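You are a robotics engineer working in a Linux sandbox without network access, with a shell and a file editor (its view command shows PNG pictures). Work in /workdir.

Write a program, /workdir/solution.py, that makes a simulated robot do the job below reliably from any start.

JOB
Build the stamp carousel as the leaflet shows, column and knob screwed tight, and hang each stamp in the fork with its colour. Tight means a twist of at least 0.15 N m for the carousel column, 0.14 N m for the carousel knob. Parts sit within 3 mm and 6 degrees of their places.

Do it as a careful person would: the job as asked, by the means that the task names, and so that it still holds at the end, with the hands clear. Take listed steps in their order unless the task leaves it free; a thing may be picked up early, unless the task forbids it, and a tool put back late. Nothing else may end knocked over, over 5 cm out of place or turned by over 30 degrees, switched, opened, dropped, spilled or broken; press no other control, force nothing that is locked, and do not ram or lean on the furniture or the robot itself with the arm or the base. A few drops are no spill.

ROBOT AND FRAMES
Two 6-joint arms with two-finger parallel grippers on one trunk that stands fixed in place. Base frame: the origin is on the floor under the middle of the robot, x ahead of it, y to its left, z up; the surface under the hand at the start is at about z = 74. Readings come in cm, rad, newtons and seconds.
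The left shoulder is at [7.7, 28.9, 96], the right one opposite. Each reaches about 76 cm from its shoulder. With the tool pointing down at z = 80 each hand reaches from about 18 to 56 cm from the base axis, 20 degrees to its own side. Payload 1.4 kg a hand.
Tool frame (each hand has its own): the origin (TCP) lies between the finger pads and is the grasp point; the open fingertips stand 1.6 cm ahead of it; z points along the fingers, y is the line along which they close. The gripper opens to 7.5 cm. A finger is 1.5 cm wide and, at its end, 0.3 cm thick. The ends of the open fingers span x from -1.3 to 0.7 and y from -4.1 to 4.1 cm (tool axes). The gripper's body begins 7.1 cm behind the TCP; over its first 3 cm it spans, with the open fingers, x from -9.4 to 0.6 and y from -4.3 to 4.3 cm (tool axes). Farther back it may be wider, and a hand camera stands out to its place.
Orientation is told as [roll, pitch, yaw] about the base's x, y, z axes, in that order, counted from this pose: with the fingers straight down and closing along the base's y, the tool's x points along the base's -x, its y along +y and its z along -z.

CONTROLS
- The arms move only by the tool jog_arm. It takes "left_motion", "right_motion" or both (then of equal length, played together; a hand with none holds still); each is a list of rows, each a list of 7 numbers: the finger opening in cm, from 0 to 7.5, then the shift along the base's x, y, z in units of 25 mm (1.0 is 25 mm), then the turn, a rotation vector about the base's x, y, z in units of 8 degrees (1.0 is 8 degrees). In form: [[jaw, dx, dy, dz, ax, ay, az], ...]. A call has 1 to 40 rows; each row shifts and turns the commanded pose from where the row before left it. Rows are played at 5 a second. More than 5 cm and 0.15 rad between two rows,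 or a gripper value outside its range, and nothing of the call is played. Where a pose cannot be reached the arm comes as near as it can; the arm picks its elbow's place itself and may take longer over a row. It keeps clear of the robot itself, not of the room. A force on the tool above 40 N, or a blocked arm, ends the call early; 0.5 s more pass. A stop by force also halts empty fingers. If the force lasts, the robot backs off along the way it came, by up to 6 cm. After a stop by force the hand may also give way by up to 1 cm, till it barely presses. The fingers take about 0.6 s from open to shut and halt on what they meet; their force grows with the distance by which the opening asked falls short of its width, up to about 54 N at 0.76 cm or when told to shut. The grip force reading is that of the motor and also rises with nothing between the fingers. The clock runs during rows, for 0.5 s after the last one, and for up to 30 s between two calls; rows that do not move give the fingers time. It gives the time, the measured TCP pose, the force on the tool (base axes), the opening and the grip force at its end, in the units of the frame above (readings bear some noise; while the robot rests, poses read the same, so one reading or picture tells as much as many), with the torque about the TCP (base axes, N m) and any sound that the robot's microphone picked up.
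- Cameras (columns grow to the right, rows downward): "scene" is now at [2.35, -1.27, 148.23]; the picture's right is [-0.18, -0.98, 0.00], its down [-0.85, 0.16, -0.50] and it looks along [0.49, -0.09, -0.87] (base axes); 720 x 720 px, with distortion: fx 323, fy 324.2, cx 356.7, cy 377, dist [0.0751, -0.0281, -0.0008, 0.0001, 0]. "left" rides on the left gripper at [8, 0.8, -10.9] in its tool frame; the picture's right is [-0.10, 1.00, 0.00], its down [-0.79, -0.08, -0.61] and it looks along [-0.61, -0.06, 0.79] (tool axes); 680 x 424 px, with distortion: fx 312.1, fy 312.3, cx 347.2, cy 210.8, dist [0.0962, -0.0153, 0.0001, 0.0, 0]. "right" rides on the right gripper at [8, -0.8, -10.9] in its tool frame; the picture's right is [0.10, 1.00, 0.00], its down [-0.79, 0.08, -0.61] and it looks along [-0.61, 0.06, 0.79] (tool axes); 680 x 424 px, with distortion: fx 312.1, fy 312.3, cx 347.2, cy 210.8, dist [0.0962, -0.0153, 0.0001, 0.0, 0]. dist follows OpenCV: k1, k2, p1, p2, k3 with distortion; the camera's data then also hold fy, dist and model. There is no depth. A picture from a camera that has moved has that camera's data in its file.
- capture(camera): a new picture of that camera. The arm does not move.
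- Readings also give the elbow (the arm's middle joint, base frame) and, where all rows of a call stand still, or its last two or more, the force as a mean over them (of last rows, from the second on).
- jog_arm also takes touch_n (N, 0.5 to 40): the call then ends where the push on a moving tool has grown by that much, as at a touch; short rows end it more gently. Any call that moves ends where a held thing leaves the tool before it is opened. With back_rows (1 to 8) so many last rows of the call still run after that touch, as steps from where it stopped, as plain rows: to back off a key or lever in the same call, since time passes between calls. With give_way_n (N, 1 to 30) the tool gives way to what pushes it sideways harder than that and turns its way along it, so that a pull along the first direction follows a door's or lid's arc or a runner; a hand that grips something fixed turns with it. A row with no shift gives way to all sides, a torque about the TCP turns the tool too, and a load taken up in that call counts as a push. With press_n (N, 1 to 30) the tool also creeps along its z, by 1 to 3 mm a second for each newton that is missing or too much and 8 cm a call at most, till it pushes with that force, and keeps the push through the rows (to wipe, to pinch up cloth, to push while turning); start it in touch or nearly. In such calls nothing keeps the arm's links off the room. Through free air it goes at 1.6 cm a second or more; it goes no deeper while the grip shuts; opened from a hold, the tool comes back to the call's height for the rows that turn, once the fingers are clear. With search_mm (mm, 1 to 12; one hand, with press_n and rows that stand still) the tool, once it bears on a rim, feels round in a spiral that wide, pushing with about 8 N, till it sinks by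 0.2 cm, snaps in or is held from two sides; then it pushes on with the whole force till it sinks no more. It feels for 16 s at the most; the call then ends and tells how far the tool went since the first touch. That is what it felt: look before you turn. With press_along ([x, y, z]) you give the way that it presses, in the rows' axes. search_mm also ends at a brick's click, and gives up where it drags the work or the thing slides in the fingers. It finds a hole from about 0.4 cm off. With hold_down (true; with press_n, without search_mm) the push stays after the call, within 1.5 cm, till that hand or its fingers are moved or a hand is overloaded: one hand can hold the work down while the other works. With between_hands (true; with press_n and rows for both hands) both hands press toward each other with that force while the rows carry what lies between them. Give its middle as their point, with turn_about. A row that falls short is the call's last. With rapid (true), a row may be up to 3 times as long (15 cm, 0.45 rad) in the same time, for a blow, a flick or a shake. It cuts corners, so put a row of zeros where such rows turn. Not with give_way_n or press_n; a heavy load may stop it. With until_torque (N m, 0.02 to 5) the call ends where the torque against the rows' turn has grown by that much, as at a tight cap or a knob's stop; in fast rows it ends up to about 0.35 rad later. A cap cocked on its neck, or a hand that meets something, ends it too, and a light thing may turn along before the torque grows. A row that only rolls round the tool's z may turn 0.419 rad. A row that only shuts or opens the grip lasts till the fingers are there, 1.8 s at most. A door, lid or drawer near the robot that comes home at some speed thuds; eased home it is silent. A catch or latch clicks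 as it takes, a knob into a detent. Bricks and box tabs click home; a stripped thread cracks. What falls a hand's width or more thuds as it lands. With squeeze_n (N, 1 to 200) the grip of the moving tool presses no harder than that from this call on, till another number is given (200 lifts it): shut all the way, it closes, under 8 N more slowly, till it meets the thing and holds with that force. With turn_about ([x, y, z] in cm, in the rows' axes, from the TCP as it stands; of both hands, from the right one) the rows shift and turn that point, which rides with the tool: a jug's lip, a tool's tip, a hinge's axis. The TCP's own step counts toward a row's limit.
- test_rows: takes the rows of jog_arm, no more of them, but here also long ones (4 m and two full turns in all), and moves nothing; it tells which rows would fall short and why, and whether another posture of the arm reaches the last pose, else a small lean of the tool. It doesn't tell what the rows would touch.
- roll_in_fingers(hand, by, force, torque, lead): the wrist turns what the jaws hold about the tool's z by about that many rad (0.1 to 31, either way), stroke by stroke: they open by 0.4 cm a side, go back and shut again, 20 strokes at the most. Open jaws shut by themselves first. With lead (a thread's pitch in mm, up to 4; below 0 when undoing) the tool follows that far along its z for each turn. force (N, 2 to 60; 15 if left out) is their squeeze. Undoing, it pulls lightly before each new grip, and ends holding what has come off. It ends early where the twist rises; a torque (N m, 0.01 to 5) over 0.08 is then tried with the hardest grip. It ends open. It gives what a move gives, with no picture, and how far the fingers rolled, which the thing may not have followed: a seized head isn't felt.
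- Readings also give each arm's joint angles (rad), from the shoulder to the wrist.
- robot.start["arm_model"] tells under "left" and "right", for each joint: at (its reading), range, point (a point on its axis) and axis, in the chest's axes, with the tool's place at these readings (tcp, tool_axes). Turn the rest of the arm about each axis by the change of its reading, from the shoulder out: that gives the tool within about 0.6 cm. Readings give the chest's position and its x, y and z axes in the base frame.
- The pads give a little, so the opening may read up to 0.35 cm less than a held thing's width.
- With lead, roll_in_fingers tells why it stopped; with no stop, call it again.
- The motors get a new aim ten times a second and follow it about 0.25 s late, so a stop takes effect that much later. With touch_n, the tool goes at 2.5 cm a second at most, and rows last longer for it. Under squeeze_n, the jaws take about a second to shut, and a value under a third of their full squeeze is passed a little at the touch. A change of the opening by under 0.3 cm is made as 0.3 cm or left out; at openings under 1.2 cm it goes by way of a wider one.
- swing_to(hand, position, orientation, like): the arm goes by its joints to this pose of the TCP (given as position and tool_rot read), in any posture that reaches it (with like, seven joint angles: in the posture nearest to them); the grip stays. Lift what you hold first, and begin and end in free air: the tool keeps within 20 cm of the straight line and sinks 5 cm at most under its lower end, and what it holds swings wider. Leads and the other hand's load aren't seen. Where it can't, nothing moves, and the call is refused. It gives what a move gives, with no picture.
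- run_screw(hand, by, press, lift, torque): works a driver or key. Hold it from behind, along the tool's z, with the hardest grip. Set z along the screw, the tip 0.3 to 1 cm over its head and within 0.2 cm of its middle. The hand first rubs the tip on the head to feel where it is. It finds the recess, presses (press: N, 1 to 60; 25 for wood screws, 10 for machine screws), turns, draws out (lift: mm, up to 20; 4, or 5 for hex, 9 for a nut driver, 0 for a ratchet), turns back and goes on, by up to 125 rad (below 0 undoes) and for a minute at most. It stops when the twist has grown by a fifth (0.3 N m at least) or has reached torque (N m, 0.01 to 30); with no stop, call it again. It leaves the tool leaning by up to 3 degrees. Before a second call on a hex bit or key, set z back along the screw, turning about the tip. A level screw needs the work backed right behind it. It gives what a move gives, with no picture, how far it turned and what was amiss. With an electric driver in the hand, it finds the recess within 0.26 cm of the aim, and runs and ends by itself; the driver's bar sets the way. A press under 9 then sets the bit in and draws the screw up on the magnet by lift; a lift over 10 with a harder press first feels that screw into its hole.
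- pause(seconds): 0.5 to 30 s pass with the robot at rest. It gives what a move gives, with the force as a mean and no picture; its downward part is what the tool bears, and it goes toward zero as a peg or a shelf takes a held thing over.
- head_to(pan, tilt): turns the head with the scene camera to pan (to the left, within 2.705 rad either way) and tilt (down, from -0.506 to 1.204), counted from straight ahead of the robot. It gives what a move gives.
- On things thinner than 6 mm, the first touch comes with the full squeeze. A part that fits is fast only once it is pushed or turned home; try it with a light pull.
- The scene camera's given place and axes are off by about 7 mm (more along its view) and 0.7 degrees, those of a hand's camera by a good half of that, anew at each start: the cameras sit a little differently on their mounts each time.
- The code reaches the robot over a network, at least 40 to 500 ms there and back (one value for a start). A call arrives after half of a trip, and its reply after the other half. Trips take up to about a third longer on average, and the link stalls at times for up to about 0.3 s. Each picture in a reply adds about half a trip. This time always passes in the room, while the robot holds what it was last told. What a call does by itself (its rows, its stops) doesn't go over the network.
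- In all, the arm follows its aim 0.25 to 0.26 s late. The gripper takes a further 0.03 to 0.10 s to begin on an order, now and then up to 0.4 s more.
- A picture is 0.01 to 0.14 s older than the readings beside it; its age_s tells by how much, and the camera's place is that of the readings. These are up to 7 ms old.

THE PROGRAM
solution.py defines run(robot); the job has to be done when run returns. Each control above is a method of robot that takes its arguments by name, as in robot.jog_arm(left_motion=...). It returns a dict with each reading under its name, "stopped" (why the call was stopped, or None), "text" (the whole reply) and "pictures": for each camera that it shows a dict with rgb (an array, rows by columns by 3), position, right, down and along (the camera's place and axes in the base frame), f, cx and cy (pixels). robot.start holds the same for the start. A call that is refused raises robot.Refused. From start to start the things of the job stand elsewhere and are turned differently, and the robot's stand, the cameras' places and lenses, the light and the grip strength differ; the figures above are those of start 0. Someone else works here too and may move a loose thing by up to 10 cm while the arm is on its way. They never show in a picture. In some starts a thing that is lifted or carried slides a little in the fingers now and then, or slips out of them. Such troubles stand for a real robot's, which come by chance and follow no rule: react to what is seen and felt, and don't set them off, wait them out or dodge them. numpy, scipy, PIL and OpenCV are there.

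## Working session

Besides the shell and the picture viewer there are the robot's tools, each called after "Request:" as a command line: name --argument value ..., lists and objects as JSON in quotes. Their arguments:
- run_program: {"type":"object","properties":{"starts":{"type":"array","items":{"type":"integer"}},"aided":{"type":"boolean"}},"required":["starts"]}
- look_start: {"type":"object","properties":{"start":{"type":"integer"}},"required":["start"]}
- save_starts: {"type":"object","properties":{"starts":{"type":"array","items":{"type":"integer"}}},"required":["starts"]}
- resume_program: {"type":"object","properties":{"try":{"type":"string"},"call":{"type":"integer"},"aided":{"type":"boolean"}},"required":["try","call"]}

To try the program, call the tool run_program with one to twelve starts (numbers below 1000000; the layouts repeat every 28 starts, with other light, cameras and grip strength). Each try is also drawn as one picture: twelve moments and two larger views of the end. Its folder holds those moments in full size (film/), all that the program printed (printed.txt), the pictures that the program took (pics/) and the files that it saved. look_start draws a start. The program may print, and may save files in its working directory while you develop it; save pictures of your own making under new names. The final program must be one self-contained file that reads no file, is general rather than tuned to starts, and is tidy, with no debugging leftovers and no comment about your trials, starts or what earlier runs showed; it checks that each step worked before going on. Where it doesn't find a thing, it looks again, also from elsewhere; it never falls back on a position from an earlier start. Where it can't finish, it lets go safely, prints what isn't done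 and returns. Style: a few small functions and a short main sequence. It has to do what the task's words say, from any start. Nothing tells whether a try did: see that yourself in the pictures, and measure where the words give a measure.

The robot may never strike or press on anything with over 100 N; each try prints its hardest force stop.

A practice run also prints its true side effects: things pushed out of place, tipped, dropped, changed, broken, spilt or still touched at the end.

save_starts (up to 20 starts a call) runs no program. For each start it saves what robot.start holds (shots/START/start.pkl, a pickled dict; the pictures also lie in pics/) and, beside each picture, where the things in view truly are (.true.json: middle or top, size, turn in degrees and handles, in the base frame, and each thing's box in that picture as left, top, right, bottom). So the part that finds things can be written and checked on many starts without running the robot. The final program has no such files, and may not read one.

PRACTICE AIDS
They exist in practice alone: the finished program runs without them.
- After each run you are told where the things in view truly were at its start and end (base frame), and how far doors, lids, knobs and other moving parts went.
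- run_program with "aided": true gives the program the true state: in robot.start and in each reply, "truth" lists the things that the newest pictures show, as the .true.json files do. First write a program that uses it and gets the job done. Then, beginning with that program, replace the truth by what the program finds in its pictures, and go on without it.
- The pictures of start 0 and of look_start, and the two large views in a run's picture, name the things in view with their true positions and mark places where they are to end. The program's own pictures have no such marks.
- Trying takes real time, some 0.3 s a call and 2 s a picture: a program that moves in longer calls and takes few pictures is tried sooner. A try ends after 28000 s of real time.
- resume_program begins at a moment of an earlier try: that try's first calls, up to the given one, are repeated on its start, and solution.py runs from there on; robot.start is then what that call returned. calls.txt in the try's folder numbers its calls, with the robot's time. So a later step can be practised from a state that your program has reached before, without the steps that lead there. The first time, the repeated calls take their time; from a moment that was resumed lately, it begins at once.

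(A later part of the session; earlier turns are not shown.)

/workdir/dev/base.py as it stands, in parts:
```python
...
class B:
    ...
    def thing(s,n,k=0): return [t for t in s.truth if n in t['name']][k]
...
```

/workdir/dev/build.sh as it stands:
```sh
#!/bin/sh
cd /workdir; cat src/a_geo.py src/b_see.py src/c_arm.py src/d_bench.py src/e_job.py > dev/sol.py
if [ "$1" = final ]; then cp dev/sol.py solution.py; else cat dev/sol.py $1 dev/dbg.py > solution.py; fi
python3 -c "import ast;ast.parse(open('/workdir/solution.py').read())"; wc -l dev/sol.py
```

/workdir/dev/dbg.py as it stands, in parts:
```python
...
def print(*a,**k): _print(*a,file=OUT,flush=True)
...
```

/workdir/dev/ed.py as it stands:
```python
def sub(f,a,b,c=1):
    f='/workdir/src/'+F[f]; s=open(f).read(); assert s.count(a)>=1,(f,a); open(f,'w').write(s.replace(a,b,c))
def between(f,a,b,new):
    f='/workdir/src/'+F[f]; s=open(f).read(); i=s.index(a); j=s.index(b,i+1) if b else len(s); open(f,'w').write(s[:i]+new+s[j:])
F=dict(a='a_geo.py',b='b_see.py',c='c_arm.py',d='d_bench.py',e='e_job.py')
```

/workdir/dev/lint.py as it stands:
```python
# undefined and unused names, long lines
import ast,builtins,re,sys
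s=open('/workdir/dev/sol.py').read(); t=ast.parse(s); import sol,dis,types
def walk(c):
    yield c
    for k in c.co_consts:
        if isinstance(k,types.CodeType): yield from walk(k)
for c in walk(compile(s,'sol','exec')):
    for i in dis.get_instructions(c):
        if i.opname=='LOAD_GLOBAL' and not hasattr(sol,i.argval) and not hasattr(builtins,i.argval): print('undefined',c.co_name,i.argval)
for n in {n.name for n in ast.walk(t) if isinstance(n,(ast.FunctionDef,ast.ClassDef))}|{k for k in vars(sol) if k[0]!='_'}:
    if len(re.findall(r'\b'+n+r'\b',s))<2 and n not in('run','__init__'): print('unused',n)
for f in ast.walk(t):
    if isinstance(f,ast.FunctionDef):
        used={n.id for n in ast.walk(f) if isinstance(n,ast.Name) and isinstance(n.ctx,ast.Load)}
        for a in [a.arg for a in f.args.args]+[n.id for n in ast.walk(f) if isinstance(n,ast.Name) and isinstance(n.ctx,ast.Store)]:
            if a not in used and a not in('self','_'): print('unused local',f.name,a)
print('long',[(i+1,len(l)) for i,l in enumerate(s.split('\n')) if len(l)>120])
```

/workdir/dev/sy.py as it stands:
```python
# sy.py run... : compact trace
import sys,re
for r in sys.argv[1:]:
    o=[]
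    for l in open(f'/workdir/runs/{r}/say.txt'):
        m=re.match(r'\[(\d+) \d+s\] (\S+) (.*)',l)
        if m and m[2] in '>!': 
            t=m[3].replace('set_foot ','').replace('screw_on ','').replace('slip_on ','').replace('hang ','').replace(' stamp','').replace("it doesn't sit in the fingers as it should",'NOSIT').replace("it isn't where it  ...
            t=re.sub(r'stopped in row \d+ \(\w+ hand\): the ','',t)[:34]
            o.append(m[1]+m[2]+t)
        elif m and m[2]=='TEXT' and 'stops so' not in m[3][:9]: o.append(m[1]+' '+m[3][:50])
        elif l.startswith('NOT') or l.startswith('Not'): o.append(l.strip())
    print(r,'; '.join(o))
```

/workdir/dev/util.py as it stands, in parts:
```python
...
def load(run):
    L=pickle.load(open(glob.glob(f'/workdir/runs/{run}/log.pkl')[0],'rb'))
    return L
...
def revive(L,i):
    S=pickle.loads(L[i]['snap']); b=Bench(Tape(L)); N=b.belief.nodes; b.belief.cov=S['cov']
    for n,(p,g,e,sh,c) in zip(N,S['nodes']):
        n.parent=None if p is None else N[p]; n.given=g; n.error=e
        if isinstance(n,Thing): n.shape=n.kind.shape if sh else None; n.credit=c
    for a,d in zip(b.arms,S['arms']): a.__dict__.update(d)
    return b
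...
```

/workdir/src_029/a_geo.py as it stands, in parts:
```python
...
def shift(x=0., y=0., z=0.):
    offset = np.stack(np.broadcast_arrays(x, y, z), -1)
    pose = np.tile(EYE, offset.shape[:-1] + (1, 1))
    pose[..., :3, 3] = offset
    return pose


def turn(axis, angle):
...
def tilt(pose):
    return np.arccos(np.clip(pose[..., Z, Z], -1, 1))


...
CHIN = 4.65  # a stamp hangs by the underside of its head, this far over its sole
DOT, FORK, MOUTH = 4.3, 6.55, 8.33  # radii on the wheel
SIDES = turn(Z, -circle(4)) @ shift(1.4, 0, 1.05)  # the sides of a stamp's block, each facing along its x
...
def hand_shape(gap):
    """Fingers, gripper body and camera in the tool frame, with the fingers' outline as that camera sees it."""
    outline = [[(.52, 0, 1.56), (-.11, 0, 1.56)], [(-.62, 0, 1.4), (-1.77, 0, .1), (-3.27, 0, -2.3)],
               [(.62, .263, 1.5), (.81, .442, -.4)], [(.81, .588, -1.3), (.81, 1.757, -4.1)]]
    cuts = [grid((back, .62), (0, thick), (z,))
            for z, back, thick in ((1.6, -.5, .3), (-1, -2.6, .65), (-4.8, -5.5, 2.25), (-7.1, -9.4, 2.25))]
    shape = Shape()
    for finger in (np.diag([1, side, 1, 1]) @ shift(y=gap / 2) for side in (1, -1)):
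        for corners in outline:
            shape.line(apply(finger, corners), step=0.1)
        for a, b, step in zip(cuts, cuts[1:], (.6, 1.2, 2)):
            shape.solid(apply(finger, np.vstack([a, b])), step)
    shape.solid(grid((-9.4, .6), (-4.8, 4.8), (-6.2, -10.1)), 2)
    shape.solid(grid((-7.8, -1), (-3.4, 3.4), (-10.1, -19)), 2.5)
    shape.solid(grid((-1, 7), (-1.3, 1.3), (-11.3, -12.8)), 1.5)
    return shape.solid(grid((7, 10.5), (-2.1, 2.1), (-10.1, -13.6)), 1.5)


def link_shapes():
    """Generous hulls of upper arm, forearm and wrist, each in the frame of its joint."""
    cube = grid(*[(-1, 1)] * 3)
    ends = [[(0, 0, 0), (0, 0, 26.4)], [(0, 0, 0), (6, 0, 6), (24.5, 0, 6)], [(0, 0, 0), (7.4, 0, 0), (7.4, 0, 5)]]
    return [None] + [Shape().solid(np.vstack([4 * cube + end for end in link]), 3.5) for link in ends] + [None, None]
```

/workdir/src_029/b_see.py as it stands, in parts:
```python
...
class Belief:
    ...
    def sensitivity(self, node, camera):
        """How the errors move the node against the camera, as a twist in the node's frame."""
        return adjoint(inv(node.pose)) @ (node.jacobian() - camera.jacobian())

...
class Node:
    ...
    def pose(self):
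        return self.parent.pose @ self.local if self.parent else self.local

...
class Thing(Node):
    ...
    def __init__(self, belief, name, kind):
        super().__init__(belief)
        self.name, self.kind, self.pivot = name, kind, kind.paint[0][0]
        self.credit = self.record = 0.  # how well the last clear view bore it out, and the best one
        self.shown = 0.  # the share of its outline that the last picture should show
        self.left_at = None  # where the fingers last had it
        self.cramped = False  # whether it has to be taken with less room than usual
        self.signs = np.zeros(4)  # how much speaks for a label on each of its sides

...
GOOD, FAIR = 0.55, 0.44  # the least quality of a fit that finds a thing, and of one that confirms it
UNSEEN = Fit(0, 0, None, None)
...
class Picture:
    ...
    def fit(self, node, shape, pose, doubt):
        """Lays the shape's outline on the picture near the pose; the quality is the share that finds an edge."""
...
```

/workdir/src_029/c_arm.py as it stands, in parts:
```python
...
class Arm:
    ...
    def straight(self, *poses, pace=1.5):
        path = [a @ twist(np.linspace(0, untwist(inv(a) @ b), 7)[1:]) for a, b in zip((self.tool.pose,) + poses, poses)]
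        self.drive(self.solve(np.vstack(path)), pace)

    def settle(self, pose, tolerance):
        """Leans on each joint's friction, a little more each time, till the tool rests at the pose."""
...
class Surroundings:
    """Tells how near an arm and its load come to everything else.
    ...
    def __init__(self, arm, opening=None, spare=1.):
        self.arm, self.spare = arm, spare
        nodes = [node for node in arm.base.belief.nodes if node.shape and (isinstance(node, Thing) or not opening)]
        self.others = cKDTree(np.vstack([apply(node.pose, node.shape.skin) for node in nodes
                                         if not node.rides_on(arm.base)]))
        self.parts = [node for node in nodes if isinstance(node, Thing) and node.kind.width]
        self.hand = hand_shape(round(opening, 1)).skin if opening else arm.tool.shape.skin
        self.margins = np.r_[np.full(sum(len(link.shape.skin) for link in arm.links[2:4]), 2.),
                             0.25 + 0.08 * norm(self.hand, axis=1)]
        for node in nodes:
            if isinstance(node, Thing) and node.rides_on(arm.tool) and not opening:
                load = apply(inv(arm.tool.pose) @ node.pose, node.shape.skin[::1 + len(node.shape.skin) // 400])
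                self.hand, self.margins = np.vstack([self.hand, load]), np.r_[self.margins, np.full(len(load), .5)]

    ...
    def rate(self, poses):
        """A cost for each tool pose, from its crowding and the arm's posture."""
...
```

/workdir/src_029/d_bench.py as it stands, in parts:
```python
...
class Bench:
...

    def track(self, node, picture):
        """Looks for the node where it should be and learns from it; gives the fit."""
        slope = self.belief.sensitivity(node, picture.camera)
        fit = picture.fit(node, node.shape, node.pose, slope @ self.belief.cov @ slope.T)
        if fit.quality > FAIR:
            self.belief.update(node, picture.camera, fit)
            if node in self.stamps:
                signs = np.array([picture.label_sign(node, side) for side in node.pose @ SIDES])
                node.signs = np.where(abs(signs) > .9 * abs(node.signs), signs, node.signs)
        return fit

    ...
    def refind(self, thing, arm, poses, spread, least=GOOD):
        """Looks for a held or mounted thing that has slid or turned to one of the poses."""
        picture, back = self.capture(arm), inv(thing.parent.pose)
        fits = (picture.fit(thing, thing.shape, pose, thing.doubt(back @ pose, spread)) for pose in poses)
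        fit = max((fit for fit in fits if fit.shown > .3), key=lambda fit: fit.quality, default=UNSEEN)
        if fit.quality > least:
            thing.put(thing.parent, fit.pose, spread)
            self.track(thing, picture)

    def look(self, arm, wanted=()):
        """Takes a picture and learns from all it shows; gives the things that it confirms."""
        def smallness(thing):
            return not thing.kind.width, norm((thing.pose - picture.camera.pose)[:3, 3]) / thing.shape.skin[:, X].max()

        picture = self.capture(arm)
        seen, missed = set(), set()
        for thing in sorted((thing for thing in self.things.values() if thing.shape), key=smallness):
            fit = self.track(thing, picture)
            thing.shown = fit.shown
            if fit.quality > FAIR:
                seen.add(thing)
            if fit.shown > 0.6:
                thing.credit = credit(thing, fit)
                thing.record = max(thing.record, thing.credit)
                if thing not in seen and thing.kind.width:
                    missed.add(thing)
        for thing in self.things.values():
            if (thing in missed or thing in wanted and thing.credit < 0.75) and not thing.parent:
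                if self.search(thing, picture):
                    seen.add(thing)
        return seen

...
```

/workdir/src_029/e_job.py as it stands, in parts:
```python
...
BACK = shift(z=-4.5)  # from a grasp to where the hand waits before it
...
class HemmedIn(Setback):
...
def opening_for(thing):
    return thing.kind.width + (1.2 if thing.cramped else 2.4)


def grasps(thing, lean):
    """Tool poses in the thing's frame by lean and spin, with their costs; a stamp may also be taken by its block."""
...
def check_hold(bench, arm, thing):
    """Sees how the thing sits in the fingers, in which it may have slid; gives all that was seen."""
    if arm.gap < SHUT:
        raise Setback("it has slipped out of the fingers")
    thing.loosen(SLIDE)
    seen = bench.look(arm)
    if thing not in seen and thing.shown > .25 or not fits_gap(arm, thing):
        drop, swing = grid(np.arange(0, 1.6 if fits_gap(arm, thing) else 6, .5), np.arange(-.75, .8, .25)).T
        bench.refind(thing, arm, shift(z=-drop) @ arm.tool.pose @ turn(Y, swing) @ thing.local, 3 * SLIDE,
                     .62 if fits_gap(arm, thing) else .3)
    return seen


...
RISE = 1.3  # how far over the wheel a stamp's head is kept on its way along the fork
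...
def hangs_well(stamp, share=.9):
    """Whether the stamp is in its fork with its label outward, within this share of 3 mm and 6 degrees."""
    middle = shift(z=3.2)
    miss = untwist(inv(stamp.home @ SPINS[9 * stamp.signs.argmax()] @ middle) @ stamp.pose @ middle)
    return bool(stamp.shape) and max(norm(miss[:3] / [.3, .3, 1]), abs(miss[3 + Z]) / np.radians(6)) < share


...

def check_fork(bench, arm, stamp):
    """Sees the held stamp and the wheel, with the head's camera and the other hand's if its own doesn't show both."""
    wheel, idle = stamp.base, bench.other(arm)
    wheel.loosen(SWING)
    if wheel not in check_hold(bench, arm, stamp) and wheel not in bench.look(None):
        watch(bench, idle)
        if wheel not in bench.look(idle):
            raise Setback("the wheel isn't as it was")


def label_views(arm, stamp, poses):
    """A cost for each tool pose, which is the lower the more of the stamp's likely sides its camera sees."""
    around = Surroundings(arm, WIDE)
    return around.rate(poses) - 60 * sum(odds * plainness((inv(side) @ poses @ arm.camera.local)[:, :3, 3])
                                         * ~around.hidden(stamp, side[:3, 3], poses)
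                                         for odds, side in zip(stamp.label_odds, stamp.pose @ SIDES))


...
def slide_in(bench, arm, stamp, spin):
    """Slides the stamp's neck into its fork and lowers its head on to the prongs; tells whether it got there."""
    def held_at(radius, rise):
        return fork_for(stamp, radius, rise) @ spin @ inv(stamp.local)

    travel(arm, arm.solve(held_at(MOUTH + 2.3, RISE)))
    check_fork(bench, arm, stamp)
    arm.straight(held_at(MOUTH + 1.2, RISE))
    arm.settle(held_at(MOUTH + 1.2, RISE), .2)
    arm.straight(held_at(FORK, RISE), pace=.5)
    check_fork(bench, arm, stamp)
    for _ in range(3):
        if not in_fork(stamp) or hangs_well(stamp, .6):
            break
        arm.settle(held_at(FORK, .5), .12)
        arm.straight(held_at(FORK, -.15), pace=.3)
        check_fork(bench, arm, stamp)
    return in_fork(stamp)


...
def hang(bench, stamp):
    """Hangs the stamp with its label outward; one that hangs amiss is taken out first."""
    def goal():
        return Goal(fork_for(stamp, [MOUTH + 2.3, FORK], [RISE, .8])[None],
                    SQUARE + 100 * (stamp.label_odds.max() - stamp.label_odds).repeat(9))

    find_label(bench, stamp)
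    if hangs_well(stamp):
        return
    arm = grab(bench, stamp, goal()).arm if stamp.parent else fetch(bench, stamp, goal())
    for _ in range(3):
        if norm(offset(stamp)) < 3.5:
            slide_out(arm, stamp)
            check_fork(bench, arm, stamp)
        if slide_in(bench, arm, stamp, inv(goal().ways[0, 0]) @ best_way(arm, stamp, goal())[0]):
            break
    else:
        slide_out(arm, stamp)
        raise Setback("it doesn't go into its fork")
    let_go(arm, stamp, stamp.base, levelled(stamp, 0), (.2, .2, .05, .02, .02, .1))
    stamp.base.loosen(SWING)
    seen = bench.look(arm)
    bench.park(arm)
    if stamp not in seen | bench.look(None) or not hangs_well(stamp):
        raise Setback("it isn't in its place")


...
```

```bash
cd /workdir/dev; grep -n "\.shown" ../src/*.py | grep -v "fit.shown"; cat > e1.py <<'E'
from ed import *
sub('a','((1.6, -.5, .3), (-1, -2.6, .65), (-4.8, -5.5, 2.25), (-7.1, -9.4, 2.25))','((1.6, -.5, .3), (-1, -2.8, .65), (-4.8, -6.4, 2.25), (-7.1, -9.4, 2.25))')
sub('a','4.3, 6.55, 8.33','4.3, 6.6, 8.33')
sub('a','''def link_shapes():''','''def grasping_hand(opening):
    """Points on the open hand, and on the fingers' broad backs where they come to as they shut."""
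    shut = hand_shape(2.2).skin
    return np.vstack([hand_shape(round(opening, 1)).skin, shut[(shut[:, X] < -3.5) & (shut[:, Z] > -5.5)]])


def link_shapes():''')
sub('c','self.hand = hand_shape(round(opening, 1)).skin if opening','self.hand = grasping_hand(opening) if opening')
sub('b','''        self.shown = 0.  # the share of its outline that the last picture should show
''','''        self.fit = UNSEEN  # how it fitted the last picture
''')
sub('d','''            fit = self.track(thing, picture)
            thing.shown = fit.shown
''','''            fit = thing.fit = self.track(thing, picture)
''')
sub('e','thing.shown > .25','thing.fit.shown > .25')
sub('e','''    check_fork(bench, arm, stamp)
    arm.straight(held_at(MOUTH + 1.2, RISE))
''','''    check_fork(bench, arm, stamp)
    check_spin(bench, arm, stamp)
    arm.straight(held_at(MOUTH + 1.2, RISE))
''')
sub('e','''        arm.settle(held_at(FORK, .5), .12)
        arm.straight(held_at(FORK, -.15), pace=.3)
''','''        arm.settle(held_at(FORK, .25), .1)
''')
sub('e','''def label_views(''','''def check_spin(bench, arm, stamp):
    """Sees whether the held stamp has turned about its axis."""
    bench.refind(stamp, arm, stamp.pose @ turn(Z, np.arange(-.7, .8, .14)), (.1, .03, .1, .03, .03, .05),
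                 max(GOOD, stamp.fit.quality + .06))


def label_views(''')
sub('e','''    if hangs_well(stamp):
        return
''','''    if hangs_well(stamp, .8):
        return
''')
sub('e','(.2, .2, .05, .02, .02, .1))','(.2, .2, .05, .02, .02, .04))')
E
PYTHONPATH=. python3 e1.py; ./build.sh; cat fake.py | head -50
```

```text
../src/b_see.py:86:        self.shown = 0.  # the share of its outline that the last picture should show
../src/e_job.py:150:    if thing not in seen and thing.shown > .25 or not fits_gap(arm, thing):
1767 dev/sol.py
# fake.py run... : the whole job offline with an ideal robot and no pictures, from the state after the survey
from util import *
import sol,builtins
def state(run):
    L=load(run); I=[i for i,e in enumerate(L) if 'snap' in e]
    if I: b=revive(L,I[0])
    else:
        tp=Tape(L); b=Bench(tp); I=[i for i,e in enumerate(L) if e['name']=='capture']
        for j in (0,2,7): LOOK(b,tp.seek(b,I[j]),[t for t in b.things.values() if j==0 or t.kind.width or not t.shape])
    return b
LOOK=Bench.look; OUT=[]; S=dict(rows=0,strokes=0)
def steer(a,path):
    S['rows']+=len(path)+3; q=np.clip(path[-1],*JOINT_RANGE)
    if abs(q-path[-1]).max()>.05 and (a.tool.pose[2,3]<93): OUT.append('CLIP%d'%abs(q-path[-1]).argmax())
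    a.take_pose(chain(a.base.given,q)[-1]@FLANGE)
    if a.load<0: S['strokes']+=1
    a.torque=1 if a.load<0 and S['strokes']%5==0 else 0
def grip(a,o,squeeze=200): a.jaw=o; a.gap=o or a.gap; a.tool.shape=hand_shape(round(a.gap,1))
def take(a,t,squeeze=200):
    grip(a,t.kind.width); a.jaw=0; t.put(a.tool,t.pose,(.1,)*6)
    P=a.tool.pose; OUT.append('%s%d'%(a.side[0].upper(),np.degrees(np.pi-tilt(P))))
def check_hold(b,a,t): return b.look(a)
def wrapf(n):
    old=getattr(sol,n)
    def f(b,*a):
        OUT.append('stop' if n=='set_down' else '|'+a[0].name[:4]); return old(b,*a)
    setattr(sol,n,f); return f
def persist(b,step,t,attempts):
    if not t.shape: OUT.append('|%s UNSEEN'%t.name[:4]); return False
    for k in range(2):
        try: sol.take_stock(b); step(b,t); return True
        except Setback as e: OUT.append('!'+str(e)[:14]+str(t.pose[:3,3].round().astype(int).tolist()))
    return False
def setup():
    Arm.steer=steer; Arm.realign=lambda a:0; Arm.grip=grip; sol.take=take; sol.check_hold=check_hold; sol.holds_fast=lambda a,p:True
    Bench.look=lambda b,a,w=():{t for t in b.things.values() if t.shape}
    old=sol.travel
    def travel(a,g):
        if a.jaw: grip(a,a.jaw)
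        return old(a,g)
    sol.travel=travel
    return {n:wrapf(n) for n in 'set_foot screw_on slip_on hang set_down mount_column'.split()}
if __name__=='__main__':
    W=setup()
    for run in sys.argv[1:]:
        t0=time.time(); b=state(run); OUT.clear(); S['rows']=0
        for n,step in ASSEMBLY.items():
            if not persist(b,W[step.__name__],b.things[n],1): break
        else:
            todo=list(b.stamps)
```

```bash
cd /workdir/dev; cat > e1.py <<'E'
from ed import *
sub('b','''        self.fit = UNSEEN  # how it fitted the last picture
''','''        self.shown = 0.  # the share of its outline that the last picture should show
''')
sub('d','''            fit = thing.fit = self.track(thing, picture)
''','''            fit = self.track(thing, picture)
            thing.shown = fit.shown
''')
sub('e','thing.fit.shown > .25','thing.shown > .25')
sub('d','''        if fit.quality > least:
''','''        if fit.quality > least and fit.quality > self.expected(thing, picture).quality + .06:
''')
sub('d','''    def track(self, node, picture):
        """Looks for the node where it should be and learns from it; gives the fit."""
        slope = self.belief.sensitivity(node, picture.camera)
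        fit = picture.fit(node, node.shape, node.pose, slope @ self.belief.cov @ slope.T)
''','''    def expected(self, node, picture):
        """How the node fits the picture about where it should be."""
        slope = self.belief.sensitivity(node, picture.camera)
        return picture.fit(node, node.shape, node.pose, slope @ self.belief.cov @ slope.T)

    def track(self, node, picture):
        """Looks for the node where it should be and learns from it; gives the fit."""
        fit = self.expected(node, picture)
''')
sub('e','''(.1, .03, .1, .03, .03, .05),
                 max(GOOD, stamp.fit.quality + .06))''','''(.1, .03, .1, .03, .03, .05))''')
E
PYTHONPATH=. python3 e1.py; ./build.sh; python3 lint.py; R=$(ls ../runs | grep ^029); (python3 fake.py $(echo $R | cut -d' ' -f1-6) > f1.txt &  python3 fake.py $(echo $R | cut -d' ' -f7-12) > f2.txt; wait); cat f1.txt f2.txt | cut -c1-260
```

```text
1771 dev/sol.py
long []
Still running in the background as job /tmp/bash_jobs.1000/62b9187fa5f5 (pid 11573).
```

```bash
cd /workdir/dev; cat f1.txt f2.txt | cut -c1-260
```

```text
start44 [33. -6.] 105s |foot R25 stop |colu |foot |colu R0 R0 |firs R4 |whee L25 |seco R44 |knob R29 stop R0 R0 |red  L19 |teal L19 |oran R5 |blue R25 |yell L30 |purp R14 |gree L22 stop L43 stop L19 |pink R39
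start45 [33. -6.] 153s |foot R19 stop |colu |foot |colu R0 R0 |firs R24 |whee L24 |seco R29 |knob R25 stop R0 R0 |red  L10 |teal L25 !it isn't in it[36, 0, 81] |teal L14 !it isn't in it[36, 0, 81] |oran R10 !it isn't in it[35, -12, 81] |oran R14 !it isn't in i
start46 [33. -6.] 88s |foot R29 stop |colu |foot |colu R0 R0 |firs R14 |whee L29 |seco R26 |knob R24 stop R0 R0 |red  L24 |teal L11 !it isn't in it[36, 0, 81] |teal L15 |oran R0 |blue R20 !it isn't in it[31, 0, 81] |blue L20 !it isn't in it[31, 0, 81] |yell L3
start47 [33. -6.] 224s |foot L29 stop |colu |foot |colu R25 stop R0 R0 |firs R19 |whee L24 |seco R20 |knob R40 stop R0 R0 |red  L19 |teal L15 stop L43 stop L15 |oran R5 !it isn't in it[33, -12, 81] |oran R20 !it isn't in it[33, -12, 81] |blue R25 !it isn't in 
start48 [33. -6.] 140s |foot R29 stop |colu |foot |colu R0 R0 |firs R14 |whee L24 |seco R34 |knob R29 stop R0 R0 |red  L9 !it isn't in it[29, -12, 81] |red  R14 |teal L24 !it isn't in it[37, -1, 81] |teal L15 !it isn't in it[37, -1, 81] |oran R0 !it isn't in i
start57 [33. -6.] 162s |foot L20 stop |colu |foot |colu R0 R0 |firs R19 |whee L20 |seco R14 |knob R31 stop R0 R0 |red  L14 |teal L16 !it isn't in it[38, -2, 81] |teal L19 |oran R4 !it isn't in it[33, -12, 81] |oran R19 |blue R37 stop R33 stop R19 !it isn't in 
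start58 [33. -6.] 101s |foot R30 stop |colu |foot |colu R0 R0 |firs R8 |whee L24 |seco R35 |knob R0 R0 |red  R15 !it isn't in it[30, -12, 81] |red  R19 |teal L19 |oran R15 !it isn't in it[35, -12, 81] |oran R15 !it isn't in it[35, -12, 81] |blue R41 stop R20 !
start60 [33. -6.] 272s |foot L24 stop |colu |foot |colu R0 R0 |firs R24 |whee L24 |seco R20 |knob R36 stop R0 R0 |red  L25 |teal L15 !it isn't in it[37, -1, 81] |teal L20 !it isn't in it[37, -1, 81] |oran R10 !it isn't in it[35, -12, 81] |oran R20 !it isn't in
start62 [33. -6.] 151s |foot L30 stop |colu |foot |colu L30 stop R0 R0 |firs R20 |whee L25 |seco R19 |knob R39 stop R0 R0 |red  L5 !it isn't in it[27, -9, 81] |red  L20 !it isn't in it[27, -9, 81] |teal L35 !it isn't in it[39, -4, 81] |teal R24 !it isn't in it
start63 [33. -6.] 100s |foot R30 stop |colu |foot |colu R0 R0 |firs R19 |whee L24 |seco R34 |knob R22 stop R0 R0 |red  L25 |teal L25 !it isn't in it[36, 0, 81] |teal L19 !it isn't in it[36, 0, 81] |oran R14 !it isn't in it[35, -12, 81] |oran R14 |blue R40 !it 
start66 [33. -6.] 213s |foot R30 stop |colu |foot |colu R0 R0 |firs R30 |whee L30 |seco R19 |knob R45 stop R0 R0 |red  L43 stop L25 !it isn't in it[29, -12, 81] |red  R15 |teal L30 stop L20 !it isn't in it[37, -1, 81] |teal L15 |oran R15 !it isn't in it[34, -1
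start71 [33. -6.] 151s |foot R20 stop |colu |foot |colu R0 R0 |firs R24 |whee L25 |seco !no hand can ge[53, 29, 75] |seco !no hand can ge[53, 29, 75]
```

```bash
cd /workdir/dev; sed -i 's/^    Arm.steer=steer;/    Arm.settle=lambda a,p,t: steer(a,reachable(a.solve(p))[None]); Arm.steer=steer;/' fake.py; python3 sy.py 029_start71 | cut -c1-700; cat > t1.py <<'E'
from util import *
L=load('029_start71'); I=[i for i,e in enumerate(L) if 'snap' in e]; print(I)
for i in I[0],I[5]:
    b=revive(L,i); part=b.things['second collar']; print(part.pose[:3,3],[(t.name,t.pose[:3,3].round(1),round(tilt(t.pose),1)) for t in b.things.values() if norm((t.pose-part.pose)[:3,3])<14])
    for name,gh in (('new',sol.grasping_hand),('old',lambda o: hand_shape(round(o,1)).skin)):
        keep=sol.grasping_hand; sol.grasping_hand=gh
        for part.cramped in (False,True):
            arm=b.left; around=Surroundings(arm,opening_for(part),.4 if part.cramped else 1); ch,c=grasps(part,np.pi); th=part.pose@ch
            r=around.rate(np.array([th,th@BACK,shift(z=3)@th])); print(name,part.cramped,np.isfinite(r).sum((1,2)),np.isfinite(r.sum(0)).sum(),r.sum(0).min())
        sol.grasping_hand=keep
E
python3 t1.py
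```

```text
029_start71 17>foot; 24>set_down right foot; 34>foot; 34>column; 151>c1; 194>wheel; 236>c2; 238!c2 GONE; 241>hunt second collar; 246>c2; 280>knob; 449>red; 479>teal; 509>orange; 533>blue; 568>yellow; 607>purple; 637>green; 673>pink; 684>set_down right pink; 736>green; 779>teal
[17, 34, 151, 194, 236, 246, 280, 449, 479, 509, 533, 568, 607, 637, 673, 736, 779, 824]
[52.99 29.12 74.6 ] [('yellow stamp', array([49.7, 27.2, 74.6]), np.float64(0.0)), ('teal stamp', array([55.9, 27.8, 74.6]), np.float64(0.0)), ('second collar', array([53. , 29.1, 74.6]), np.float64(0.0))]
new False [  0 128  19] 0 inf
new True [ 38 241 147] 29 11.192175266741666
old False [  0 128  19] 0 inf
old True [ 41 241 147] 32 11.192175266741666
[ 58.67 -45.57  74.6 ] [('purple stamp', array([ 48. , -41.2,  74.6]), np.float64(0.0)), ('pink stamp', array([ 64.6, -47.5,  74. ]), np.float64(0.0)), ('knob', array([ 52.6, -50.9,  74. ]), np.float64(0.0)), ('second collar', array([ 58.7, -45.6,  74.6]), np.float64(0.0))]
new False [0 0 0] 0 inf
new True [0 0 0] 0 inf
old False [0 0 0] 0 inf
old True [0 0 0] 0 inf
```

```bash
cd /workdir; dev/build.sh; df -h /workdir | tail -1
```

```text
1771 dev/sol.py
/dev/vda        252G   18G   64G  22% /
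```

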